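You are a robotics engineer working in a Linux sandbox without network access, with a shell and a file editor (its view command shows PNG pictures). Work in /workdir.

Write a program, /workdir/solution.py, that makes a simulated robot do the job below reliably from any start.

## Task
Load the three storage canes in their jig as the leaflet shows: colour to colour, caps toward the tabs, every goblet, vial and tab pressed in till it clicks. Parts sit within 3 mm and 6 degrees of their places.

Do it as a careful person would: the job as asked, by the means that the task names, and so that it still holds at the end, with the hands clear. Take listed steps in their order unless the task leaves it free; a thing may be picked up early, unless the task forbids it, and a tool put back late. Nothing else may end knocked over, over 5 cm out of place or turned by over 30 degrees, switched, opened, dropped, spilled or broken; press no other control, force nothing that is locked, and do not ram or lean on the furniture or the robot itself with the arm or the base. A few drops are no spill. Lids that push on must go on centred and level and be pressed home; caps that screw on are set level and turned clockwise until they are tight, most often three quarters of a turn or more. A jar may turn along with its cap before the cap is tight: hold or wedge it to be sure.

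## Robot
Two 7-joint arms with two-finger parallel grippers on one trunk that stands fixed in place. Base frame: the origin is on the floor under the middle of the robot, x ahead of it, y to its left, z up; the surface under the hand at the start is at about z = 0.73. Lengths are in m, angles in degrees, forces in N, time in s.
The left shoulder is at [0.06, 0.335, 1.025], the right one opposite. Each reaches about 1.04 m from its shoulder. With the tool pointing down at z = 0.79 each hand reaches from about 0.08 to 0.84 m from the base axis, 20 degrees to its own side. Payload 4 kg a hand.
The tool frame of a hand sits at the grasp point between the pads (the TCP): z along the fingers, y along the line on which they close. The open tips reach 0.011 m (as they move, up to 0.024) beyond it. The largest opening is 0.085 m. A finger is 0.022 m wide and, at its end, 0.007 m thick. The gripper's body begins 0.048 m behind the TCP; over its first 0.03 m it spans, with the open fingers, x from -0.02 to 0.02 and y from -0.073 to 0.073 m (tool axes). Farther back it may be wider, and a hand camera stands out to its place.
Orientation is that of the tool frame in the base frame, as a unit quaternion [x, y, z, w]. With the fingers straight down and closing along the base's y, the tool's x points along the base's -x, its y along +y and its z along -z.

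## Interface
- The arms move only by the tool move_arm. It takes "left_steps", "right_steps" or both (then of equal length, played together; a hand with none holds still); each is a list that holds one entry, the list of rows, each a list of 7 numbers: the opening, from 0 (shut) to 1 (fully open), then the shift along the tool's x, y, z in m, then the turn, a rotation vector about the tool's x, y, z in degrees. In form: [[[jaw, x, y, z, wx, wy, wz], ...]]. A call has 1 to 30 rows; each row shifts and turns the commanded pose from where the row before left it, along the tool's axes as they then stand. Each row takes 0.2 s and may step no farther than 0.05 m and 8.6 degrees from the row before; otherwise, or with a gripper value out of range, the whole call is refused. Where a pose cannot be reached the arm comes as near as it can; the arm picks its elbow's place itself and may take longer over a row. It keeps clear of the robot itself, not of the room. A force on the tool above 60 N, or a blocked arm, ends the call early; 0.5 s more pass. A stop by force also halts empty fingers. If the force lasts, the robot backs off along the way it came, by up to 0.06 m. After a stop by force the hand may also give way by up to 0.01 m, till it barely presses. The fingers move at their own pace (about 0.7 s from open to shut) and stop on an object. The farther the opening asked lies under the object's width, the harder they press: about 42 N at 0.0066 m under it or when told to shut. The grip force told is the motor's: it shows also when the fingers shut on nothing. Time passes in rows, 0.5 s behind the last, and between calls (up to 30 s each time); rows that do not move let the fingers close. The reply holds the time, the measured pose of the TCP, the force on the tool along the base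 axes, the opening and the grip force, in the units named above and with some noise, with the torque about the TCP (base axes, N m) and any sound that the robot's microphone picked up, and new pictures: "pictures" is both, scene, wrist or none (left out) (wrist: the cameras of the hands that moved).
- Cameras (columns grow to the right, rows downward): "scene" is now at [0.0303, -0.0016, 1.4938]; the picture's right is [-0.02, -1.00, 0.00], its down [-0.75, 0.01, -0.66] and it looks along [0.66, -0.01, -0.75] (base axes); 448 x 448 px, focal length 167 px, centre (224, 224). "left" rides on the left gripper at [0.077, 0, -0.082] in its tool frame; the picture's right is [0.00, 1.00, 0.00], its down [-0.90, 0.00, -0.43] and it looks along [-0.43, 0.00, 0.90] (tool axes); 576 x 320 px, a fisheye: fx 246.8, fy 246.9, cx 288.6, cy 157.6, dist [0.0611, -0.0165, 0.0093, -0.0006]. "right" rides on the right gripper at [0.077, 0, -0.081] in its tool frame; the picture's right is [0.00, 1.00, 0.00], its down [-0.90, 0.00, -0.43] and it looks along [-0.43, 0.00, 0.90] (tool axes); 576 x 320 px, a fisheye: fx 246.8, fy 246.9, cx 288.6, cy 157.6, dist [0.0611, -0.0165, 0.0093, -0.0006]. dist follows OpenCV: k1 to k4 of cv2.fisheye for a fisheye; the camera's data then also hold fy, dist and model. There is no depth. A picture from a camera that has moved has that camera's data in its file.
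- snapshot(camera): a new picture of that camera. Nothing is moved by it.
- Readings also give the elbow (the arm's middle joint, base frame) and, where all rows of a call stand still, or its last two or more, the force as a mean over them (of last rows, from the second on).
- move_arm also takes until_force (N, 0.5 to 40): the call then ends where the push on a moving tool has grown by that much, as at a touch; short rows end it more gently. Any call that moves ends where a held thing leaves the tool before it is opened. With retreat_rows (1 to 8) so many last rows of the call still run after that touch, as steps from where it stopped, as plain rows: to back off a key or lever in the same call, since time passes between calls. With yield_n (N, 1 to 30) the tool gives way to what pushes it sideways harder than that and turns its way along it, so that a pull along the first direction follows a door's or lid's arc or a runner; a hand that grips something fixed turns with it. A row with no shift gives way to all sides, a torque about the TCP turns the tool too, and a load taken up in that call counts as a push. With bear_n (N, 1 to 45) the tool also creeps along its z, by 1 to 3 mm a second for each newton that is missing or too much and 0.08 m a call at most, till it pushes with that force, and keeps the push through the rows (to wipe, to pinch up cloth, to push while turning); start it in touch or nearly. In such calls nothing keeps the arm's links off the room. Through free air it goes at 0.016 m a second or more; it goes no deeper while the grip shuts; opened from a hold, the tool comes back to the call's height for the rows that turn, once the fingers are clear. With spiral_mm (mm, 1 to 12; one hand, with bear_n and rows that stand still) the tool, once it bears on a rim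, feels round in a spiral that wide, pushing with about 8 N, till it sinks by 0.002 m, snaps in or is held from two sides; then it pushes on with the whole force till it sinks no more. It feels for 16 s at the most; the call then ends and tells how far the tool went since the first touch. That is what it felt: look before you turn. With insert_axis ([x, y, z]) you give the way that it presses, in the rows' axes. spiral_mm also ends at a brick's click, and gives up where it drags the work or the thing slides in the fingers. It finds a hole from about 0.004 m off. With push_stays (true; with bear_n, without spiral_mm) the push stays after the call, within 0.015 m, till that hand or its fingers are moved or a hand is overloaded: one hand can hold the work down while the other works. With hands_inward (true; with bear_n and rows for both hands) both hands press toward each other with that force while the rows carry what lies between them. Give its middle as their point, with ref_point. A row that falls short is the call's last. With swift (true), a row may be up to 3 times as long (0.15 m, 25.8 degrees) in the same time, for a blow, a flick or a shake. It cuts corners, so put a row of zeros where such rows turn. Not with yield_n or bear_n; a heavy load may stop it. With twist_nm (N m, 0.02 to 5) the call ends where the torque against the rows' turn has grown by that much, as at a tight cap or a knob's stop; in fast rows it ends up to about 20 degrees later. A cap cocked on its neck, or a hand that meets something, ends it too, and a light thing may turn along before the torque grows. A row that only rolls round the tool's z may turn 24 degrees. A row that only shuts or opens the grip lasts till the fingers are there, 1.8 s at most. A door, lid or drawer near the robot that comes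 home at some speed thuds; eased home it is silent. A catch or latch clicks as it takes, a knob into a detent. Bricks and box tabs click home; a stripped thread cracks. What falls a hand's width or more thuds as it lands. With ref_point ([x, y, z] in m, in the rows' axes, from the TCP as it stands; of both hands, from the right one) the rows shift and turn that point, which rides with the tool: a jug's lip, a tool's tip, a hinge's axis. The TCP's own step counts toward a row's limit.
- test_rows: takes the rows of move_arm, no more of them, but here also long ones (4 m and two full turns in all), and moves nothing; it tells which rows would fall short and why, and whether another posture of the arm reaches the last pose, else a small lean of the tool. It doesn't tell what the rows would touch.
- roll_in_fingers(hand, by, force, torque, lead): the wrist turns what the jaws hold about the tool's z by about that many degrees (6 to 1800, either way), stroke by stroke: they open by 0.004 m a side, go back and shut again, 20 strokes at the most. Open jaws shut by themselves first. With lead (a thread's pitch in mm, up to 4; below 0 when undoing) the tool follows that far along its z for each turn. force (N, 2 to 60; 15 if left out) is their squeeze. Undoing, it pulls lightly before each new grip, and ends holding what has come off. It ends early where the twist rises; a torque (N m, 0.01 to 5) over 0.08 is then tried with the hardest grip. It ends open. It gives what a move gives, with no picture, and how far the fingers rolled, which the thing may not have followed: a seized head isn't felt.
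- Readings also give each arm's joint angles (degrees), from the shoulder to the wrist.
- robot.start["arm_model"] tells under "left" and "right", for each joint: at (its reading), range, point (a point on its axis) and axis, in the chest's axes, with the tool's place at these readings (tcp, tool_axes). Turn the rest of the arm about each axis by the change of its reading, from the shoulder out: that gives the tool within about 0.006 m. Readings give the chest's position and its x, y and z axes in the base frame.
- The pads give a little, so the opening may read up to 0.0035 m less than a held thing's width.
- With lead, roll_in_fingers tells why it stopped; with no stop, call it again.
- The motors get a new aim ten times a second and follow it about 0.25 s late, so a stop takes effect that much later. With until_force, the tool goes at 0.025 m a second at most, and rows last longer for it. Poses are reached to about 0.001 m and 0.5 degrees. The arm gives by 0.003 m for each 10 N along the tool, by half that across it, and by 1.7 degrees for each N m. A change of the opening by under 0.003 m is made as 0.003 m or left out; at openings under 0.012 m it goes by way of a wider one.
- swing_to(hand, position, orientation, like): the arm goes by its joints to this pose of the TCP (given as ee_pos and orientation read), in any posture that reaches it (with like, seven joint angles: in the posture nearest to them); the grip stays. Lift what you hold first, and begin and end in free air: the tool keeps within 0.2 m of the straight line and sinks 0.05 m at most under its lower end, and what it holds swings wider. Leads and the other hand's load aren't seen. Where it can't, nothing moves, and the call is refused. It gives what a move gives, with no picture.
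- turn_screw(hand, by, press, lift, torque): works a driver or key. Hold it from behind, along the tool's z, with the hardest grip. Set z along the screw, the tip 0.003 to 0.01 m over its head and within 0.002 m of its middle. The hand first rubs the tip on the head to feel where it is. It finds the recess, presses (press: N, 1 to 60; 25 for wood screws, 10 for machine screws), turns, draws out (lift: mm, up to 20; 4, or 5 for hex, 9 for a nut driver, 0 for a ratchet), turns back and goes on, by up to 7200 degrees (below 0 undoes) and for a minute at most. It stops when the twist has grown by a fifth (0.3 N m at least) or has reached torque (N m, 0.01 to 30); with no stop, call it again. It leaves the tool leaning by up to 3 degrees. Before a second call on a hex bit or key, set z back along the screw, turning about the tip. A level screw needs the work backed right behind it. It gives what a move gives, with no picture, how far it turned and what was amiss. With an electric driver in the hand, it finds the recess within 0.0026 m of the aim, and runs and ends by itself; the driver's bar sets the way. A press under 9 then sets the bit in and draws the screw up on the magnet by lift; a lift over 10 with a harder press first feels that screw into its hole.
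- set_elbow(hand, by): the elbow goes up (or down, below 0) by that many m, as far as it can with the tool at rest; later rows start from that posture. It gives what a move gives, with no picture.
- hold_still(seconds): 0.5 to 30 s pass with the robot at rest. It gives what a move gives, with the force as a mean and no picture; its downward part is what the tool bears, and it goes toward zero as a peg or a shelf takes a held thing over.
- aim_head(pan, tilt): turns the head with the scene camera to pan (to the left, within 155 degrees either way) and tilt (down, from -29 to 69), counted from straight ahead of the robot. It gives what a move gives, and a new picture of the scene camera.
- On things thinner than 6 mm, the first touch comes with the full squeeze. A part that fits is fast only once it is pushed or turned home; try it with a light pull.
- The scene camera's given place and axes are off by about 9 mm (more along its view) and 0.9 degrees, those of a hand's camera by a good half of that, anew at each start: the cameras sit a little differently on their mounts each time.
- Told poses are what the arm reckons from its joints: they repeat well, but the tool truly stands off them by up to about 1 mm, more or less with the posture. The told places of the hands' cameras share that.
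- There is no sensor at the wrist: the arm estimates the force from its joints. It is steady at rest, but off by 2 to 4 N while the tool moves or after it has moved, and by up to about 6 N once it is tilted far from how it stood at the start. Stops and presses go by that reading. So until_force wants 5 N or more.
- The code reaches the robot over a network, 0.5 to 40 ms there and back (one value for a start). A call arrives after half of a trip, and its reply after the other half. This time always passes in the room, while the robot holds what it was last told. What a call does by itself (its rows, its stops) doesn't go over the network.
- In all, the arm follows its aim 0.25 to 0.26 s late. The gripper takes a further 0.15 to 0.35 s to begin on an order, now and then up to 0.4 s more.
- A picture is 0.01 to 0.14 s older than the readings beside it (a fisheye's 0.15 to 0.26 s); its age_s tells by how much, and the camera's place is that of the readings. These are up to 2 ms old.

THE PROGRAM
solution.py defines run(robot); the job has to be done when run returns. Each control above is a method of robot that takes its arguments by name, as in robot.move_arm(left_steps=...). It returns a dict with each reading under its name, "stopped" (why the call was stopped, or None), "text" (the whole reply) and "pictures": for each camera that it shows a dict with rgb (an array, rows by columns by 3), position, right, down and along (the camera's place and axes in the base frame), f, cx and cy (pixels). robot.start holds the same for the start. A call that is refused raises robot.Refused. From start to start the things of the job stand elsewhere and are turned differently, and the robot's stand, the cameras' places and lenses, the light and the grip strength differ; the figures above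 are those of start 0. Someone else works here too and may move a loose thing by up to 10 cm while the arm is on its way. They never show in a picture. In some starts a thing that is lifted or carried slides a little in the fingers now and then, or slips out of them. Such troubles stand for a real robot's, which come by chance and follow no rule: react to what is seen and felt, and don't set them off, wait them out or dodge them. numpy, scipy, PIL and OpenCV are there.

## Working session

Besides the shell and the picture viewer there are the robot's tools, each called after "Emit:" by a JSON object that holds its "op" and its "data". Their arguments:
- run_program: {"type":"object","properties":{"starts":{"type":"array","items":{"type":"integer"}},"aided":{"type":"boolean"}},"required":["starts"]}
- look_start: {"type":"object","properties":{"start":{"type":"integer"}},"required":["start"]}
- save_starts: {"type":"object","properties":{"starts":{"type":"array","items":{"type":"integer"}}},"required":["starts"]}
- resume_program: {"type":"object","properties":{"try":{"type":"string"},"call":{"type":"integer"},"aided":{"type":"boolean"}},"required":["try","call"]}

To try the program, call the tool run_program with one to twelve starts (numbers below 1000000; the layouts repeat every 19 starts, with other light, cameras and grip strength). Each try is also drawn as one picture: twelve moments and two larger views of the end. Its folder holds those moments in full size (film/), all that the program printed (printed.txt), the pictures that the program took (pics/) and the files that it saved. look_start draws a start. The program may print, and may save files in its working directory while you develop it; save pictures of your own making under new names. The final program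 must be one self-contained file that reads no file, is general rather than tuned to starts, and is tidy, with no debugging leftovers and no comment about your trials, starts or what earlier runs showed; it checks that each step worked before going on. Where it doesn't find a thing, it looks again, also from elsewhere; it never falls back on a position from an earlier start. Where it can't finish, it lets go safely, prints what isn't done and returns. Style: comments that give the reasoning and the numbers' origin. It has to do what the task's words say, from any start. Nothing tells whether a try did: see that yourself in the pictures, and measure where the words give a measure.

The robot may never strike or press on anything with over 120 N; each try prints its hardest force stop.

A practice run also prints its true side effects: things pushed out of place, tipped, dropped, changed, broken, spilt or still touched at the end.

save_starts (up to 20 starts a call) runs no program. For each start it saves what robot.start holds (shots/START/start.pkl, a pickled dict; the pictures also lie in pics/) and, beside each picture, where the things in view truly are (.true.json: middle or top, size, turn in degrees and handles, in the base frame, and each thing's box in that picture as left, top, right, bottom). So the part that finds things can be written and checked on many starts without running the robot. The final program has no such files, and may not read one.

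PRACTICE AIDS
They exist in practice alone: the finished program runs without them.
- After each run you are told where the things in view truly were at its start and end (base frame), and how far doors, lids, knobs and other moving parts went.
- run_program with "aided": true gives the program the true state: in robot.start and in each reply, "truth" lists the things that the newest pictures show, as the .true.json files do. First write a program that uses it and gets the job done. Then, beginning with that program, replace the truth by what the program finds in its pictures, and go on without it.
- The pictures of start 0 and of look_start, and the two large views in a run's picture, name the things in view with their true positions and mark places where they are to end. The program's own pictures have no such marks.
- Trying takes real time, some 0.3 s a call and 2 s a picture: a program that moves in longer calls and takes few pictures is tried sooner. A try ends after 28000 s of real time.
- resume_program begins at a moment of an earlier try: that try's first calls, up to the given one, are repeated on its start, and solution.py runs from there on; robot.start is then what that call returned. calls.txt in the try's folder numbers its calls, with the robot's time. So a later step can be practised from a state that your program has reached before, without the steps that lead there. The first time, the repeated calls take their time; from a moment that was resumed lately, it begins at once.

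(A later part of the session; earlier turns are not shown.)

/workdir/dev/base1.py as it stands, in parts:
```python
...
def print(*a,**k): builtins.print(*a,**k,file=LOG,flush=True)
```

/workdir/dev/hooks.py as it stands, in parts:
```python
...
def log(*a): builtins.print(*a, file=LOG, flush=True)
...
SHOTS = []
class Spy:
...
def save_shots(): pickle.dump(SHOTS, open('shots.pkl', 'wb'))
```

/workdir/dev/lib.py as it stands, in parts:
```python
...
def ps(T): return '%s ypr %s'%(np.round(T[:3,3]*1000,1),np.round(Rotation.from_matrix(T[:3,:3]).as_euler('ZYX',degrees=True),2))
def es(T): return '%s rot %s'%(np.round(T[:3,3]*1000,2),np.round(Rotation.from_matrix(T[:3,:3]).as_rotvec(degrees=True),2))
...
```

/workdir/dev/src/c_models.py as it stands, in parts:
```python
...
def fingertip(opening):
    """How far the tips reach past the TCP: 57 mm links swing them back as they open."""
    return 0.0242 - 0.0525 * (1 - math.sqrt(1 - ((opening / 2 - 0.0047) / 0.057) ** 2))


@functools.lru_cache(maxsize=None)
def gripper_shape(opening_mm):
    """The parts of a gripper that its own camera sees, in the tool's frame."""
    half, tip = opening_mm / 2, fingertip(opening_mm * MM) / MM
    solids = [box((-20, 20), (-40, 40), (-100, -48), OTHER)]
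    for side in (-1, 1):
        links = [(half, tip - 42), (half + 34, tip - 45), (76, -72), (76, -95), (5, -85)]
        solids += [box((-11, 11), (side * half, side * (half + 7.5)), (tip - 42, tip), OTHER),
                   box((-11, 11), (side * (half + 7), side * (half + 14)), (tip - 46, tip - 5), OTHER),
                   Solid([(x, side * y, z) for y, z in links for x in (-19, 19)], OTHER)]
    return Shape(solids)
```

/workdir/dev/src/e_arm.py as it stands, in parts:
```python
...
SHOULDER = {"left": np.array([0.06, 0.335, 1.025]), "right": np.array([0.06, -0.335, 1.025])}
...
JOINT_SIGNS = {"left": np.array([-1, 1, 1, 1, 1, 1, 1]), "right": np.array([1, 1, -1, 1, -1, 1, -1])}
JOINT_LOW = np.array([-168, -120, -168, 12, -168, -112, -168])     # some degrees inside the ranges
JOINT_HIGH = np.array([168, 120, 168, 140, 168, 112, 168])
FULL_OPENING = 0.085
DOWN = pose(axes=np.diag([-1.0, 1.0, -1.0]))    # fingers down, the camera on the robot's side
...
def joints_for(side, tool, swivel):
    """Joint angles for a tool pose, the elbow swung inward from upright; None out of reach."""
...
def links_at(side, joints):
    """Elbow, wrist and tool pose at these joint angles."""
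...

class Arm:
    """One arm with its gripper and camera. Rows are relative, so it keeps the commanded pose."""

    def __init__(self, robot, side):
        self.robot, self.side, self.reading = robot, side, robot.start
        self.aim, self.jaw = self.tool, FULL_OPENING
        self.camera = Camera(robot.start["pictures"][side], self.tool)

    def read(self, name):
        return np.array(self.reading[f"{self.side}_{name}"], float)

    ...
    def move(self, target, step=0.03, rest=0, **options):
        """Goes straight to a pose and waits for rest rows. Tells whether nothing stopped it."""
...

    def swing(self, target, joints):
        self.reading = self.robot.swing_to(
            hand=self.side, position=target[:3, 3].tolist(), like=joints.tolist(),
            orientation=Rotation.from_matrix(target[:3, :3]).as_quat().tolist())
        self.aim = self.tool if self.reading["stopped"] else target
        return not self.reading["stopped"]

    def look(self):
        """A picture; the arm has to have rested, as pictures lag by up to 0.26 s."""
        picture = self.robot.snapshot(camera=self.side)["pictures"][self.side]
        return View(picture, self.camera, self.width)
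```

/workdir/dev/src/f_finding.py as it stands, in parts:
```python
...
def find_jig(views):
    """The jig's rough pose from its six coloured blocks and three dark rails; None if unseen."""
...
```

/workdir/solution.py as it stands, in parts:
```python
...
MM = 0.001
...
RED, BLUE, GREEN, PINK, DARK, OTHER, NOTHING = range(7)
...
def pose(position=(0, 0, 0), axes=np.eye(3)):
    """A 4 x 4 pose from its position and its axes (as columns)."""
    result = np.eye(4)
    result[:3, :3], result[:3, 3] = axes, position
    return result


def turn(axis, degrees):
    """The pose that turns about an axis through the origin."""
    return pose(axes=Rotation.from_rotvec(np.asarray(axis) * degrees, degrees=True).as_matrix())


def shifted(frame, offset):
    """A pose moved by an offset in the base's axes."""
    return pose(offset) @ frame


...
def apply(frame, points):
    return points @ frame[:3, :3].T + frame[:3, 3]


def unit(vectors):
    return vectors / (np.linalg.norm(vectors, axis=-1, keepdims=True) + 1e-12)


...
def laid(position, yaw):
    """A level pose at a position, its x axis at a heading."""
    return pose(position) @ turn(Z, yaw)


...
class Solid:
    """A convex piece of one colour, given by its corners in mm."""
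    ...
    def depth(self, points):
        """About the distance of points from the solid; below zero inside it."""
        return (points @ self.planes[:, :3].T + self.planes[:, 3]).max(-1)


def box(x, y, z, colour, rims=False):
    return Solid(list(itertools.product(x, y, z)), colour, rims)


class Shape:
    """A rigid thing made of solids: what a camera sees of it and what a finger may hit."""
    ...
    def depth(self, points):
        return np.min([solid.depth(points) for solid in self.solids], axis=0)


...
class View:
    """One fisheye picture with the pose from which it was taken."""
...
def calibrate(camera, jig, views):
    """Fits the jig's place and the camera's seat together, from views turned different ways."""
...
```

View /workdir/tmp/m.png

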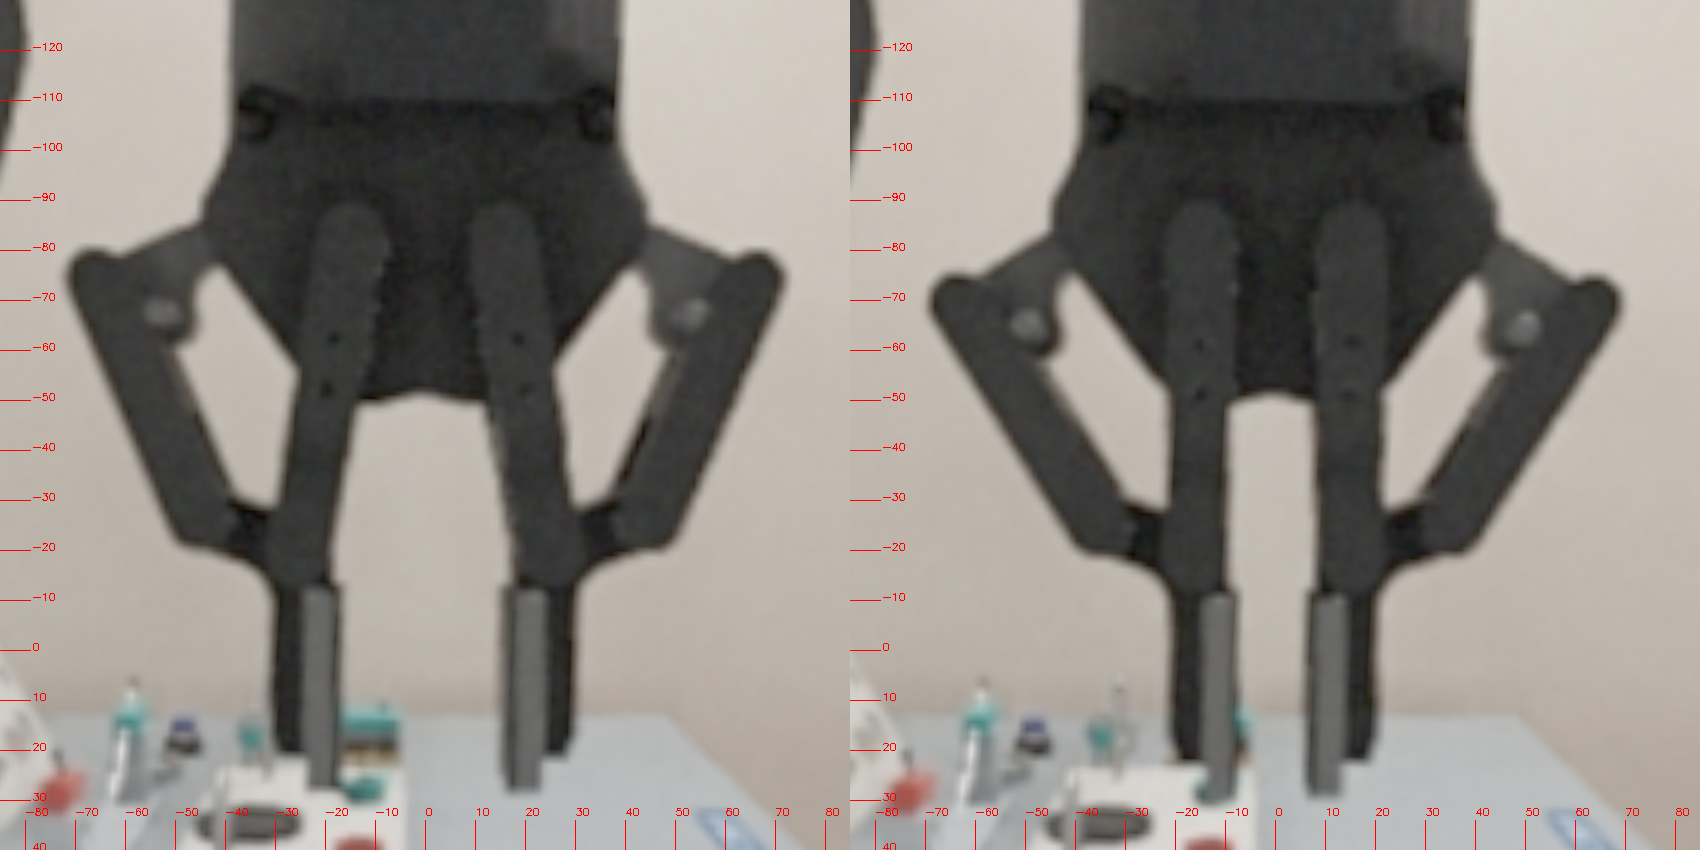

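```bash
cd /workdir; python3 - <<'E'
s=open('dev/src/c_models.py').read()
a=s.index("@functools.lru_cache(maxsize=None)\ndef gripper_shape")
s=s[:a]+'''@functools.lru_cache(maxsize=None)
def gripper_shape(opening_mm):
    """Fingers and palm in the tool's frame: what the hand's own camera sees of it."""
    half, tip = opening_mm / 2, fingertip(opening_mm * MM) / MM
    solids = [box((-20, 20), (-40, 40), (-100, -48), OTHER)]
    for side in (-1, 1):
        links = [(half + 1, tip - 37), (half + 14, tip - 37), (half + 33, tip - 44),
                 (65 + half / 4, -64 - half / 3), (62 + half / 4, -75 - half / 3), (5, -92)]
        solids += [box((-11, 11), (side * half, side * (half + 7.2)), (tip - 38, tip), OTHER),
                   box((-11, 11), (side * half, side * (half + 13.5)), (tip - 40, tip - 6.3), OTHER),
                   Solid([(x, side * y, z) for y, z in links for x in (-19, 19)], OTHER)]
    return Shape(solids, 6 * MM)


# Behind the gripper: its coupling, the hand camera with its bracket, and the wrist.
WRIST = Shape([box((-58, 42), (-42, 42), (-135, -80), OTHER),
               box((40, 102), (-28, 28), (-125, -72), OTHER),
               box((-48, 88), (-48, 48), (-190, -125), OTHER),
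               box((-50, 50), (-50, 50), (-300, -190), OTHER)], 12 * MM)


def leaflet(foot, y):
    """A leaflet on its stand, 310 mm long and leaning back by 29 degrees, with the room under it."""
    outline = [(foot, 0), (foot + 150, 275), (450, 275), (450, 0)]
    return Solid([(x, side, z) for x, z in outline for side in y], OTHER)


# The fixed surroundings, from the jig's middle along the base's axes: two walls, this job's
# leaflet, and beyond the yellow line the neighbour's leaflet and rig.
FURNITURE = Shape([box((-1500, 1500), (-900, -457), (-700, 1500), OTHER),
                   box((450, 900), (-900, 1500), (-700, 1500), OTHER),
                   leaflet(230, (-212, 212)), leaflet(165, (525, 1100)),
                   box((-125, 130), (580, 1100), (0, 190), OTHER)])
# Loose things stand no taller than this; a travelling hand keeps above it.
CLUTTER = Shape([box((-400, 450), (-460, 1100), (-50, 45), OTHER),
                 box((-130, 130), (375, 600), (0, 60), OTHER)])
BENCH_LOW, BENCH_HIGH = np.array([-0.37, -0.46]), np.array([0.42, 0.56])    # where parts can lie
'''
open('dev/src/c_models.py','w').write(s)

s=open('dev/src/e_arm.py').read()
s=s.replace("""JOINT_LOW = np.array([-168, -120, -168, 12, -168, -112, -168])     # some degrees inside the ranges
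""","""# Some degrees inside the joints' ranges, and clear of a straight elbow or wrist.
JOINT_LOW = np.array([-168, 3, -168, 25, -168, 18, -168])
""")
s=s.replace('''class Arm:
    """One arm''','''@functools.lru_cache(maxsize=None)
def hand_points(opening_mm):
    return np.vstack([gripper_shape(opening_mm).skin, WRIST.skin])


class Room:
    """Keeps the arms off the furniture, which stands fixed round the jig."""

    def __init__(self, jig):
        self.origin = jig[:3, 3]

    def clear(self, side, joints, points, margin, travelling):
        """Whether the links, and points that ride with the tool, are free at these angles."""
        elbow, wrist, tool = links_at(side, joints)
        # The housings of elbow and wrist stand up to 75 mm out from the links' lines.
        if FURNITURE.depth(np.array([elbow, wrist]) - self.origin).min() < 0.09:
            return False
        riding = apply(tool, points) - self.origin
        return (FURNITURE.depth(riding).min() > margin
                and not (travelling and CLUTTER.depth(riding).min() < 0))

    def posture(self, side, tool, points, travelling=False):
        """Joint angles that reach a pose freely, the elbow a little inward if it can; or None."""
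        for swivel in (15, 30, 0, 45):
            joints = joints_for(side, tool, swivel)
            if joints is not None and self.clear(side, joints, points, 8 * MM, travelling):
                return joints
        return None

    def route(self, side, start, end, points):
        """Postures to pass between two others, drawn up toward a high one as little as will do."""
        high = joints_for(side, laid((0.42, SHOULDER[side][1] / 3, 1.02), 180) @ DOWN, 15)

        def drawn(joints, share):
            return joints + share * (high - joints) * (np.arange(7) < 6)

        def free(a, b):
            count = int(np.abs(b - a).max() / 4) + 4
            return all(self.clear(side, a + (b - a) * k / count, points, 5 * MM, True)
                       for k in range(1, count))

        routes = [[]]
        for share in (0.1, 0.2, 0.4, 0.7, 1):
            routes += [[drawn((start + end) / 2, share)], [drawn(start, share), drawn(end, share)]]
        for vias in routes:
            if all(map(free, [start, *vias], [*vias, end])):
                return [*vias, end]
        return None


class Arm:
    """One arm''')
s=s.replace('''    def look(self):
        """A picture; the arm has to have rested, as pictures lag by up to 0.26 s."""
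''','''    def look(self):
        """A picture, after a rest: pictures lag by up to 0.26 s and the arm by as much."""
        self.move(self.aim, rest=1)
''')
s=s.replace('''    def swing(self, target, joints):
        self.reading = self.robot.swing_to(
            hand=self.side, position=target[:3, 3].tolist(), like=joints.tolist(),
            orientation=Rotation.from_matrix(target[:3, :3]).as_quat().tolist())
        self.aim = self.tool if self.reading["stopped"] else target
        return not self.reading["stopped"]
''','''    def swing(self, joints, splits=2):
        """Goes by the joints to a posture; a swing that is refused as too wide is halved."""
        target = links_at(self.side, joints)[2]
        try:
            self.reading = self.robot.swing_to(
                hand=self.side, position=target[:3, 3].tolist(), like=joints.tolist(),
                orientation=Rotation.from_matrix(target[:3, :3]).as_quat().tolist())
        except self.robot.Refused:
            return (splits > 0 and self.swing((self.joints + joints) / 2, splits - 1)
                    and self.swing(joints, splits - 1))
        self.aim = self.tool if self.reading["stopped"] else target
        return not self.reading["stopped"]

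    def travel(self, room, target, load=np.zeros((0, 3))):
        """Goes high over the bench to a pose, with a load given by points in the tool's frame."""
        points = np.vstack([hand_points(round(self.width / MM)), load])
        end = room.posture(self.side, target, points)
        route = None if end is None else room.route(self.side, self.joints, end, points)
        return route is not None and all(map(self.swing, route))
''')
open('dev/src/e_arm.py','w').write(s)
E
cat > dev/src/h_job.py <<'E'


# ---------------------------------------------------------------- the job

PARKED = {"left": laid((0.30, 0.52, 1.05), 180) @ DOWN, "right": laid((0.33, -0.30, 1.05), 180) @ DOWN}


class Job:
    def __init__(self, robot):
        self.robot = robot
        self.arms = {side: Arm(robot, side) for side in ("right", "left")}
        self.working = None
        self.jig = self.room = None

    def take(self, side):
        """An arm to work with; the other one is parked out of its way first."""
        if self.working != side:
            other = self.arms["left" if side == "right" else "right"]
            other.travel(self.room, PARKED[other.side])
            self.working = side
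        return self.arms[side]

    def viewpoint(self, side, target, yaw, distance, offsets=(np.zeros(3),)):
        """A tool pose that has a point in the clear middle of its picture, or None.

        The point lies 15 degrees off the fingers' direction, seen from the camera at
        (77, 0, -82) mm. Out of reach, the hand leans toward its shoulder or the open bench.
        """
        upright = turn(Z, yaw) @ DOWN @ pose((0.27 * distance - 0.077, 0, 0.082 - distance))
        for lean in (0, 10, 20, 30, 40):
            for toward in (SHOULDER[side], self.jig[:3, 3] - 0.2 * X):
                tool = pose(target) @ turn(unit(np.cross(Z, toward - target)), lean) @ upright
                tool = shifted(tool, Z * 0.7 * distance * (1 - math.cos(math.radians(lean))))
                if all(self.room.posture(side, shifted(tool, offset), hand_points(85), True)
                       is not None for offset in offsets):
                    return tool
        return None

    def look_at(self, side, stations, distance):
        """Pictures of points (x, y from the jig's middle), each with the hand at a yaw."""
        arm, views = self.take(side), []
        for x, y, yaw in stations:
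            tool = self.viewpoint(side, self.jig[:3, 3] + (x, y, 0), yaw, distance)
            if tool is not None and arm.travel(self.room, tool):
                views.append(arm.look())
        return views
E
cat > dev/e7.py <<'E'
def run(robot):
    try: run2(Spy(robot))
    finally: save_shots()
def run2(robot):
    job=Job(robot)
    job.jig=find_jig([View(robot.start['pictures'][h],a.camera,0.085) for h,a in job.arms.items()]); job.room=Room(job.jig)
    def tag(n,vs):
        for s in SHOTS[len(SHOTS)-len(vs):]: s['name']=n
        log(n,len(vs)); return vs
    vs=tag('cal',job.look_at('left',[(0,0.02,90),(0,0.15,90),(0,0.08,180),(0,0.12,-90)],0.22))
    jig,q=calibrate(job.arms['left'].camera,job.jig,vs); log('left',ps(jig),q,es(job.arms['left'].camera.error))
    tag('sur',job.look_at('left',[(0.14,0.2,-90),(0.2,0.34,-90),(0.14,0.48,-90),(-0.16,0.48,-90),(-0.16,0.34,-90),(-0.16,0.2,-90)],0.27))
    vs=tag('cal',job.look_at('right',[(0,-0.02,90),(0,0.12,90),(0,0,180),(0,0.02,-90),(0,-0.12,-90)],0.22))
    jig,q=calibrate(job.arms['right'].camera,job.jig,vs); log('right',ps(jig),q,es(job.arms['right'].camera.error))
    tag('sur',job.look_at('right',[(0.13,0.06,-90),(0.13,-0.08,-90),(0.14,-0.22,-90),(0.2,-0.35,-90),(-0.16,-0.35,-90),(-0.16,-0.22,-90),(-0.16,-0.08,-90),(-0.16,0.06,-90)],0.27))
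E
cat > dev/mk.sh <<'E'
#!/bin/bash
# usage: mk.sh extra files...  -> solution.py with development hooks
cd /workdir; cat dev/src/*.py dev/hooks.py "$@" > solution.py; python3 -m pyflakes solution.py 2>/dev/null | grep -v "imported but\|redefinition\|never used" ; python3 -c "compile(open('/workdir/solution.py').read(),'s','exec')"
E
chmod +x dev/mk.sh; dev/mk.sh dev/e7.py
cat > dev/fake.py <<'E'
# kinematic stand-in for the robot, to check reach and routes offline
class Fake:
    class Refused(Exception): pass
    def __init__(s,n):
        s.start=pickle.load(open(f'/workdir/shots/{n}/start.pkl','rb')); s.r=dict(s.start); s.t=0; s.n=0
    def set(s,h,T,j):
        s.r=dict(s.r); s.r[h+'_ee_pos']=T[:3,3]; s.r[h+'_orientation']=Rotation.from_matrix(T[:3,:3]).as_quat(); s.r[h+'_joint angles']=j; s.r['clock']=s.t; s.n+=1; return s.r
    def swing_to(s,hand,position,orientation,like):
        s.t+=np.abs(np.array(like)-s.r[hand+'_joint angles']).max()/20+1
        print('   swing',hand,np.round(position,3),np.round(like))
        return s.set(hand,pose(position,Rotation.from_quat(orientation).as_matrix()),like)
    def move_arm(s,**k): s.t+=1; return s.r
    def snapshot(s,camera): return s.start
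E
cat > tmp/k1.py <<'E'
exec(open('/workdir/dev/lib.py').read()); exec(open('/workdir/dev/fake.py').read())
J=pickle.load(open('/workdir/tmp/jigs.pkl','rb'))
print(len(hand_points(85)))
for n in (15,4):
    t0=time.time(); r=Fake(n); job=Job(r); job.jig=J[n]; job.room=Room(job.jig)
    print(len(job.look_at('left',[(0,0.02,90),(0,0.15,90),(0,0.08,180),(0,0.12,-90)],0.22)),
    len(job.look_at('left',[(0.14,0.2,-90),(0.2,0.34,-90),(0.14,0.48,-90),(-0.16,0.48,-90),(-0.16,0.34,-90),(-0.16,0.2,-90)],0.27)),
    len(job.look_at('right',[(0,-0.02,90),(0,0.12,90),(0,0,180),(0,0.02,-90),(0,-0.12,-90)],0.22)),
    len(job.look_at('right',[(0.13,0.06,-90),(0.13,-0.08,-90),(0.14,-0.22,-90),(0.2,-0.35,-90),(-0.16,-0.35,-90),(-0.16,-0.22,-90),(-0.16,-0.08,-90),(-0.16,0.06,-90)],0.27)),r.t,time.time()-t0)
E
python3 tmp/k1.py
```

```text
1694
   swing right [ 0.33 -0.3   1.05] [114.  11. 118. 110. -10.  75.   7.]
   swing left [ 0.629 -0.053  0.866] [ 41.  54.  18.  56. -17.  62.  65.]
   swing left [0.648 0.064 0.868] [ 31.  56.  18.  51. -15.  75.  73.]
   swing left [ 0.63  -0.024  0.868] [ 37.  61.  17.  40. -15.  80. -26.]
   swing left [ 0.648 -0.002  0.868] [  35.   61.   17.   39.  -15.   81. -114.]
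   swing left [0.757 0.102 0.918] [  22.   61.   16.   31.  -15.   79. -104.]
   swing left [0.784 0.24  0.918] [ 15.  51.  19.  56. -18.  55. -88.]
   swing left [0.755 0.37  0.918] [  4.  53.  18.  48. -16.  70. -80.]
   swing left [0.488 0.372 0.918] [ 17.  27.  31. 101. -16.  57. -69.]
   swing left [0.488 0.232 0.918] [ 34.  28.  30.  99. -16.  57. -88.]
   swing left [0.488 0.092 0.918] [  46.   33.   26.   88.  -16.   62. -106.]
   swing left [0.3  0.52 1.05] [ 46.  10.  95. 106. -10.  75.  52.]
   swing right [ 0.648 -0.106  0.868] [  29.   54.   18.   57.  -15.   72. -103.]
   swing right [0.648 0.034 0.868] [  36.   65.   16.   30.  -15.   86. -118.]
   swing right [ 0.63  -0.104  0.868] [ 30.  51.  19.  62. -16.  69. -13.]
   swing right [ 0.648 -0.102  0.868] [ 29.  54.  18.  56. -15.  72.  77.]
   swing right [ 0.648 -0.242  0.868] [ 18.  49.  20.  67. -16.  66.  91.]
   swing right [ 0.748 -0.06   0.918] [ 25.  63.  16.  27. -15.  81.  72.]
   swing right [ 0.746 -0.195  0.918] [ 18.  54.  18.  47. -16.  71.  86.]
   swing right [ 0.755 -0.329  0.918] [  7.  53.  18.  49. -16.  70.  97.]
   swing right [ 0.784 -0.448  0.918] [ -1.  51.  19.  55. -18.  56. 109.]
   swing right [ 0.488 -0.458  0.918] [  4.  29.  30.  98. -16.  58. 121.]
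   swing right [ 0.488 -0.328  0.918] [ 23.  27.  31. 101. -16.  57. 105.]
   swing right [ 0.488 -0.188  0.918] [ 38.  29.  29.  97. -16.  58.  86.]
   swing right [ 0.488 -0.048  0.918] [ 48.  36.  24.  83. -16.  64.  69.]
4 6 5 8 111.95028161983983 0.39513325691223145
   swing right [ 0.33 -0.3   1.05] [114.  11. 118. 110. -10.  75.   7.]
   swing left [ 0.54  -0.11   0.868] [ 49.  57.  17.  48. -15.  76.  54.]
   swing left [0.54  0.02  0.868] [ 44.  46.  20.  73. -16.  64.  68.]
   swing left [ 0.522 -0.068  0.868] [ 49.  51.  19.  62. -16.  69. -32.]
   swing left [ 0.54  -0.046  0.868] [  47.   51.   19.   62.  -16.   69. -119.]
   swing left [0.68  0.048 0.918] [  28.   62.   16.   29.  -14.   91. -111.]
   swing left [0.708 0.195 0.918] [ 21.  48.  19.  59. -16.  65. -93.]
   swing left [0.68  0.328 0.918] [  8.  49.  19.  56. -15.  77. -83.]
   swing left [0.38  0.328 0.918] [ 42.  17.  50. 120. -17.  50. -72.]
   swing left [0.38  0.188 0.918] [ 58.  19.  42. 115. -17.  52. -97.]
   swing left [0.38  0.048 0.918] [  64.   27.   31.  101.  -16.   57. -116.]
   swing left [0.3  0.52 1.05] [ 46.  10.  95. 106. -10.  75.  52.]
   swing right [ 0.54  -0.15   0.868] [ 35.  39.  23.  87. -17.  57. -97.]
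   swing right [ 0.54  -0.01   0.868] [  44.   47.   20.   72.  -16.   64. -113.]
   swing right [ 0.522 -0.148  0.868] [ 37.  38.  24.  91. -18.  55.  -7.]
   swing right [ 0.54  -0.146  0.868] [ 35.  40.  23.  87. -17.  57.  82.]
   swing right [ 0.54  -0.286  0.868] [ 22.  36.  25.  94. -18.  53. 100.]
   swing right [ 0.67  -0.092  0.918] [ 27.  56.  17.  42. -14.  84.  74.]
   swing right [ 0.67  -0.232  0.918] [ 17.  49.  19.  56. -15.  77.  89.]
   swing right [ 0.68  -0.372  0.918] [  4.  50.  19.  55. -15.  77. 101.]
   swing right [ 0.708 -0.494  0.918] [ -6.  49.  19.  58. -16.  65. 113.]
   swing right [ 0.38  -0.502  0.918] [  4.  20.  41. 113. -17.  52. 135.]
   swing right [ 0.38  -0.372  0.918] [ 33.  17.  49. 120. -17.  50. 115.]
   swing right [ 0.38  -0.232  0.918] [ 54.  18.  46. 117. -17.  51.  91.]
   swing right [ 0.38  -0.092  0.918] [ 62.  24.  34. 106. -16.  55.  69.]
4 6 5 8 118.58026691011443 0.41723036766052246
```

```bash
cd /workdir; sed -i 's/^PARKED = .*/PARKED = {"left": laid((0.36, 0.55, 1.05), 180) @ DOWN, "right": laid((0.38, -0.37, 1.05), 180) @ DOWN}/' dev/src/h_job.py; sed -i "s/        print('   swing'/        if VERB: print('   swing'/; 1i VERB=False" dev/fake.py
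cat > tmp/k1.py <<'E'
exec(open('/workdir/dev/lib.py').read()); exec(open('/workdir/dev/fake.py').read())
J=pickle.load(open('/workdir/tmp/jigs.pkl','rb'))
for n in range(19):
    t0=time.time(); r=Fake(n); job=Job(r); job.jig=J[n]; job.room=Room(job.jig)
    ok=job.arms['right'].travel(job.room,PARKED['right'])
    print(n,ok,r.n,r.start['right_elbow'][1]-job.jig[1,3],np.round(job.arms['right'].joints),len(job.look_at('left',[(0,0.02,90),(0,0.15,90),(0,0.08,180),(0,0.12,-90)],0.22)),
    len(job.look_at('left',[(0.14,0.2,-90),(0.2,0.34,-90),(0.14,0.48,-90),(-0.16,0.48,-90),(-0.16,0.34,-90),(-0.16,0.2,-90)],0.27)),
    len(job.look_at('right',[(0,-0.02,90),(0,0.12,90),(0,0,180),(0,0.02,-90),(0,-0.12,-90)],0.22)),
    len(job.look_at('right',[(0.13,0.06,-90),(0.13,-0.08,-90),(0.14,-0.22,-90),(0.2,-0.35,-90),(-0.16,-0.35,-90),(-0.16,-0.22,-90),(-0.16,-0.08,-90),(-0.16,0.06,-90)],0.27)),round(r.t))
E
python3 tmp/k1.py
```

```text
0 False 0 -0.38190000000000063 [-33.  24. -60.  85.  20.  83. 153.] 4 6 0 0 49
1 True 1 -0.07110000000000052 [ 64.  10.  81. 103. -11.  75.  20.] 4 6 5 8 115
2 True 1 -0.3089000000000006 [ 64.  10.  81. 103. -11.  75.  20.] 4 6 5 8 114
3 True 1 -0.3569000000000006 [ 64.  10.  81. 103. -11.  75.  20.] 4 6 5 8 115
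4 True 1 -0.35710000000000053 [ 64.  10.  81. 103. -11.  75.  20.] 4 6 5 8 118
5 True 1 -0.11180000000000051 [ 64.  10.  81. 103. -11.  75.  20.] 4 6 5 8 117
6 True 1 -0.36420000000000063 [ 64.  10.  81. 103. -11.  75.  20.] 4 6 5 8 115
7 True 1 -0.30690000000000056 [ 64.  10.  81. 103. -11.  75.  20.] 4 6 5 8 115
8 True 1 -0.3680000000000006 [ 64.  10.  81. 103. -11.  75.  20.] 4 6 5 8 114
9 False 0 -0.3811000000000006 [-30.  26. -62.  83.  23.  85. 149.] 4 6 0 0 49
10 True 1 -0.37620000000000064 [ 64.  10.  81. 103. -11.  75.  20.] 4 6 5 8 115
11 True 1 -0.36600000000000055 [ 64.  10.  81. 103. -11.  75.  20.] 4 6 5 8 118
12 False 0 -0.3789000000000006 [-26.  30. -64.  80.  27.  86. 144.] 4 6 0 1 59
13 True 1 -0.32500000000000057 [ 64.  10.  81. 103. -11.  75.  20.] 4 6 5 8 114
14 True 1 -0.35000000000000064 [ 64.  10.  81. 103. -11.  75.  20.] 4 6 5 8 114
15 True 1 -0.28830000000000056 [ 64.  10.  81. 103. -11.  75.  20.] 4 6 5 8 112
16 True 1 -0.3508000000000006 [ 64.  10.  81. 103. -11.  75.  20.] 4 6 5 8 115
17 True 1 -0.3731000000000006 [ 64.  10.  81. 103. -11.  75.  20.] 4 6 5 8 118
18 True 1 -0.16290000000000063 [ 64.  10.  81. 103. -11.  75.  20.] 4 6 5 8 117
```

```bash
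cd /workdir; python3 - <<'E'
s=open('dev/src/e_arm.py').read()
s=s.replace("""        # The housings of elbow and wrist stand up to 75 mm out from the links' lines.
        if FURNITURE.depth(np.array([elbow, wrist]) - self.origin).min() < 0.09:""","""        # The housings of elbow and wrist stand about 70 mm out from the links' lines.
        if FURNITURE.depth(np.array([elbow, wrist]) - self.origin).min() < 0.062 + 2 * margin:""")
s=s.replace("self.clear(side, joints, points, 8 * MM, travelling)","self.clear(side, joints, points, 10 * MM, travelling)")
open('dev/src/e_arm.py','w').write(s)
E
python3 tmp/k1.py | cut -c1-100; dev/mk.sh dev/e7.py
```

```text
0 True 1 -0.38190000000000063 [ 64.  10.  81. 103. -11.  75.  20.] 4 6 5 8 113
1 True 1 -0.07110000000000052 [ 64.  10.  81. 103. -11.  75.  20.] 4 6 5 8 115
2 True 1 -0.3089000000000006 [ 64.  10.  81. 103. -11.  75.  20.] 4 6 5 8 114
3 True 1 -0.3569000000000006 [ 64.  10.  81. 103. -11.  75.  20.] 4 6 5 8 115
4 True 1 -0.35710000000000053 [ 64.  10.  81. 103. -11.  75.  20.] 4 6 5 8 118
5 True 1 -0.11180000000000051 [ 64.  10.  81. 103. -11.  75.  20.] 4 6 5 8 117
6 True 1 -0.36420000000000063 [ 64.  10.  81. 103. -11.  75.  20.] 4 6 5 8 115
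7 True 1 -0.30690000000000056 [ 64.  10.  81. 103. -11.  75.  20.] 4 6 5 8 115
8 True 1 -0.3680000000000006 [ 64.  10.  81. 103. -11.  75.  20.] 4 6 5 8 114
9 True 1 -0.3811000000000006 [ 64.  10.  81. 103. -11.  75.  20.] 4 6 5 8 114
10 True 1 -0.37620000000000064 [ 64.  10.  81. 103. -11.  75.  20.] 4 6 5 8 115
11 True 1 -0.36600000000000055 [ 64.  10.  81. 103. -11.  75.  20.] 4 6 5 8 118
12 True 1 -0.3789000000000006 [ 64.  10.  81. 103. -11.  75.  20.] 4 6 5 8 115
13 True 1 -0.32500000000000057 [ 64.  10.  81. 103. -11.  75.  20.] 4 6 5 8 114
14 True 1 -0.35000000000000064 [ 64.  10.  81. 103. -11.  75.  20.] 4 6 5 8 114
15 True 1 -0.28830000000000056 [ 64.  10.  81. 103. -11.  75.  20.] 4 6 5 8 112
16 True 1 -0.3508000000000006 [ 64.  10.  81. 103. -11.  75.  20.] 4 6 5 8 115
17 True 1 -0.3731000000000006 [ 64.  10.  81. 103. -11.  75.  20.] 4 6 5 8 118
18 True 1 -0.16290000000000063 [ 64.  10.  81. 103. -11.  75.  20.] 4 6 5 8 117
```

Emit:
{"op": "run_program", "data": {"starts": [0,1]}}

```text
start 0: the program ran to its end; ended at 103 s after 71 calls; force stops 0; side effects: none; picture: runs/009_start0/film.png
truly, at the start (base frame, m): red storage cane middle [0.81, -0.05, 0.748], turned -90.0 degrees; blue storage cane middle [0.73, -0.05, 0.748], turned -90.0 degrees; green storage cane middle [0.77, -0.05, 0.748], turned -90.0 degrees; red straw goblet middle [0.475, -0.047, 0.736], turned -49.0 degrees; red practice vial middle [0.479, 0.148, 0.736], turned 131.0 degrees; red practice vial middle [0.702, 0.236, 0.74], turned -132.0 degrees; red practice vial middle [0.36, -0.005, 0.736], turned 154.0 degrees; red cane tab middle [0.507, -0.26, 0.736], turned 45.0 degrees; blue straw goblet middle [0.563, -0.389, 0.739], turned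 -112.0 degrees; blue practice vial middle [0.675, 0.118, 0.744], turned -1.0 degrees; blue practice vial middle [0.477, 0.267, 0.736], turned -66.0 degrees; blue practice vial middle [0.59, -0.133, 0.744], turned 97.0 degrees; blue cane tab middle [0.695, -0.198, 0.736], turned -75.0 degrees; green straw goblet middle [0.672, -0.045, 0.744], turned -96.0 degrees; green practice vial middle [0.774, 0.231, 0.736], turned -80.0 degrees; green practice vial middle [0.623, -0.064, 0.744], turned -95.0 degrees
truly, at the end (base frame, m): red storage cane middle [0.81, -0.05, 0.748], turned -90.0 degrees; blue storage cane middle [0.73, -0.05, 0.748], turned -90.0 degrees; green storage cane middle [0.77, -0.05, 0.748], turned -90.0 degrees; red straw goblet middle [0.475, -0.047, 0.736], turned -49.0 degrees; red practice vial middle [0.479, 0.148, 0.736], turned 131.0 degrees; red practice vial middle [0.702, 0.236, 0.74], turned -132.0 degrees; red practice vial middle [0.36, -0.005, 0.736], turned 154.0 degrees; red cane tab middle [0.507, -0.26, 0.736], turned 45.0 degrees; blue straw goblet middle [0.563, -0.389, 0.739], turned -112.0 degrees; blue practice vial middle [0.675, 0.118, 0.744], turned -1.0 degrees; blue practice vial middle [0.477, 0.267, 0.736], turned -66.0 degrees; blue practice vial middle [0.59, -0.133, 0.744], turned 97.0 degrees; blue cane tab middle [0.695, -0.198, 0.736], turned -75.0 degrees; green straw goblet middle [0.672, -0.045, 0.744], turned -96.0 degrees; green practice vial middle [0.774, 0.231, 0.736], turned -80.0 degrees; green practice vial middle [0.623, -0.064, 0.744], turned -95.0 degrees

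start 1: the program ran to its end; ended at 107 s after 71 calls; force stops 0; side effects: none; picture: runs/009_start1/film.png
truly, at the start (base frame, m): red storage cane middle [0.804, -0.148, 0.748], turned -86.0 degrees; blue storage cane middle [0.72, -0.244, 0.747], turned -87.0 degrees; green storage cane middle [0.764, -0.151, 0.748], turned -86.0 degrees; red straw goblet middle [0.52, -0.457, 0.739], turned 170.0 degrees; red practice vial middle [0.788, 0.236, 0.736], turned -114.0 degrees; red practice vial middle [0.386, 0.061, 0.736], turned 119.0 degrees; red practice vial middle [0.427, 0.211, 0.736], turned 49.0 degrees; red cane tab middle [0.826, -0.438, 0.736], turned 135.0 degrees; blue straw goblet middle [0.493, -0.254, 0.736], turned -59.0 degrees; blue practice vial middle [0.531, -0.045, 0.744], turned 108.0 degrees; blue practice vial middle [0.431, -0.171, 0.736], turned 177.0 degrees; blue practice vial middle [0.731, 0.042, 0.74], turned -48.0 degrees; blue cane tab middle [0.458, -0.415, 0.736], turned -137.0 degrees; green straw goblet middle [0.524, -0.33, 0.736], turned 174.0 degrees; green practice vial middle [0.81, 0.094, 0.736], turned 74.0 degrees; green practice vial middle [0.681, -0.048, 0.744], turned -134.0 degrees
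truly, at the end (base frame, m): red storage cane middle [0.804, -0.148, 0.748], turned -86.0 degrees; blue storage cane middle [0.72, -0.244, 0.747], turned -87.0 degrees; green storage cane middle [0.764, -0.151, 0.748], turned -86.0 degrees; red straw goblet middle [0.52, -0.457, 0.739], turned 170.0 degrees; red practice vial middle [0.788, 0.236, 0.736], turned -114.0 degrees; red practice vial middle [0.386, 0.061, 0.736], turned 119.0 degrees; red practice vial middle [0.427, 0.211, 0.736], turned 49.0 degrees; blue straw goblet middle [0.493, -0.254, 0.736], turned -59.0 degrees; blue practice vial middle [0.531, -0.045, 0.744], turned 108.0 degrees; blue practice vial middle [0.431, -0.171, 0.736], turned 177.0 degrees; blue practice vial middle [0.731, 0.042, 0.74], turned -48.0 degrees; blue cane tab middle [0.458, -0.415, 0.736], turned -137.0 degrees; green straw goblet middle [0.524, -0.33, 0.736], turned 174.0 degrees; green practice vial middle [0.81, 0.094, 0.736], turned 74.0 degrees; green practice vial middle [0.681, -0.048, 0.744], turned -134.0 degrees; green practice vial middle [0.74, 0.107, 0.74], turned 75.0 degrees
```

```bash
cd /workdir; ls runs; for d in runs/*_start0 runs/*_start1; do grep -hE "^(left|right|cal|sur)|stopped|heard" $d/log.txt 2>/dev/null | cut -c1-200; done
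```

```text
002_start1
003_start0
004_start0
005_start3
006_start3
007_start3
008_start3
009_start0
009_start1
cal 4
left [607.4 -49.1 730. ] ypr [-89.9  -0.    0. ] 0.6552594670406732 [ 3.65  3.35 -3.59] rot [ 0.01  0.58 -0.  ]
sur 6
cal 5
right [607.5 -50.1 730. ] ypr [-90.  -0.   0.] 0.7034132841328413 [-2.52 -0.73  5.96] rot [ 0.12  0.03 -0.53]
sur 8
cal 4
left [ 607.1 -150.2  730. ] ypr [-90.  -0.   0.] 0.6752298539751217 [-0.98  1.3  -3.72] rot [-0.18 -0.44  0.15]
sur 6
cal 5
right [ 606.9 -150.   730. ] ypr [-90.  -0.   0.] 0.7363494539781591 [-3.87 -1.62 -7.25] rot [ 0.13 -0.04  0.22]
sur 8
```

```bash
cd /workdir && ls && ls dev dev/src && wc -l dev/src/*.py && cat dev/mk.sh && cat dev/hooks.py && cat dev/e7.py
```

```text
dev
pics
runs
shots
solution.py
start0
tmp
dev:
base0.py
base1.py
c0.npy
cal0.py
dims.py
e1.py
e2.py
e3.py
e4.py
e5.py
e6.py
e7.py
fake.py
geo.py
hooks.py
lib.py
mk.sh
mont.py
src
st3.py
truth.py

dev/src:
a_basics.py
b_shapes.py
c_models.py
d_vision.py
e_arm.py
f_finding.py
h_job.py
   77 dev/src/a_basics.py
   89 dev/src/b_shapes.py
  112 dev/src/c_models.py
  233 dev/src/d_vision.py
  203 dev/src/e_arm.py
   32 dev/src/f_finding.py
   46 dev/src/h_job.py
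  792 total
#!/bin/bash
# usage: mk.sh extra files...  -> solution.py with development hooks
cd /workdir; cat dev/src/*.py dev/hooks.py "$@" > solution.py; python3 -m pyflakes solution.py 2>/dev/null | grep -v "imported but\|redefinition\|never used" ; python3 -c "compile(open('/workdir/solution.py').read(),'s','exec')"


# ================= development hooks
import builtins, pickle, time
np.set_printoptions(precision=4, suppress=True, linewidth=200)
LOG = open('log.txt', 'w')
def log(*a): builtins.print(*a, file=LOG, flush=True)
def ps(T): return '%s ypr %s' % (np.round(T[:3, 3] * 1000, 1), np.round(Rotation.from_matrix(T[:3, :3]).as_euler('ZYX', degrees=True), 1))
def es(T): return '%s rot %s' % (np.round(T[:3, 3] * 1000, 2), np.round(Rotation.from_matrix(T[:3, :3]).as_rotvec(degrees=True), 2))
SHOTS = []
class Spy:
    def __init__(s, robot): s.r = robot; s.start = robot.start; s.Refused = robot.Refused; s.last = robot.start; s.n = 0; s.truth = None
    def __getattr__(s, name):
        f = getattr(s.r, name)
        def g(**k):
            r = f(**k); s.n += 1
            if r.get('truth') is not None: s.truth = r['truth']['things'] if isinstance(r['truth'], dict) else r['truth']
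            if name == 'snapshot':
                h = k['camera']; SHOTS.append(dict(name='', hand=h, pic=r['pictures'][h], read={a: b for a, b in s.last.items() if a not in ('pictures', 'arm_model', 'truth')}, truth=s.truth, call=s.n))
                log('   #%d snap %d' % (s.n, len(SHOTS) - 1))
            else:
                s.last = r
                h = k.get('hand') or ('left' if 'left_steps' in k else 'right')
                extra = [l[:170] for l in r['text'].split('\n') if l and not l.startswith(('left_', 'right_', 'chest', 'head', 'clock', 'left joints', 'right joints', 'truth'))]
                log('   #%d %s %s t%.0f' % (s.n, name[:5], h[0], r['clock']), np.round(np.array(r[h + '_ee_pos']) * 1000, 1), 'F', r.get(h + '_mean force') or r[h + '_force'], 'w', r[h + '_width'], {a: b for a, b in k.items() if a in ('until_force', 'bear_n', 'spiral_mm', 'yield_n')} or '', extra or '')
            return r
        return g
def save_shots(): pickle.dump(SHOTS, open('shots.pkl', 'wb'))
def run(robot):
    try: run2(Spy(robot))
    finally: save_shots()
def run2(robot):
    job=Job(robot)
    job.jig=find_jig([View(robot.start['pictures'][h],a.camera,0.085) for h,a in job.arms.items()]); job.room=Room(job.jig)
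    def tag(n,vs):
        for s in SHOTS[len(SHOTS)-len(vs):]: s['name']=n
        log(n,len(vs)); return vs
    vs=tag('cal',job.look_at('left',[(0,0.02,90),(0,0.15,90),(0,0.08,180),(0,0.12,-90)],0.22))
    jig,q=calibrate(job.arms['left'].camera,job.jig,vs); log('left',ps(jig),q,es(job.arms['left'].camera.error))
    tag('sur',job.look_at('left',[(0.14,0.2,-90),(0.2,0.34,-90),(0.14,0.48,-90),(-0.16,0.48,-90),(-0.16,0.34,-90),(-0.16,0.2,-90)],0.27))
    vs=tag('cal',job.look_at('right',[(0,-0.02,90),(0,0.12,90),(0,0,180),(0,0.02,-90),(0,-0.12,-90)],0.22))
    jig,q=calibrate(job.arms['right'].camera,job.jig,vs); log('right',ps(jig),q,es(job.arms['right'].camera.error))
    tag('sur',job.look_at('right',[(0.13,0.06,-90),(0.13,-0.08,-90),(0.14,-0.22,-90),(0.2,-0.35,-90),(-0.16,-0.35,-90),(-0.16,-0.22,-90),(-0.16,-0.08,-90),(-0.16,0.06,-90)],0.27))
```

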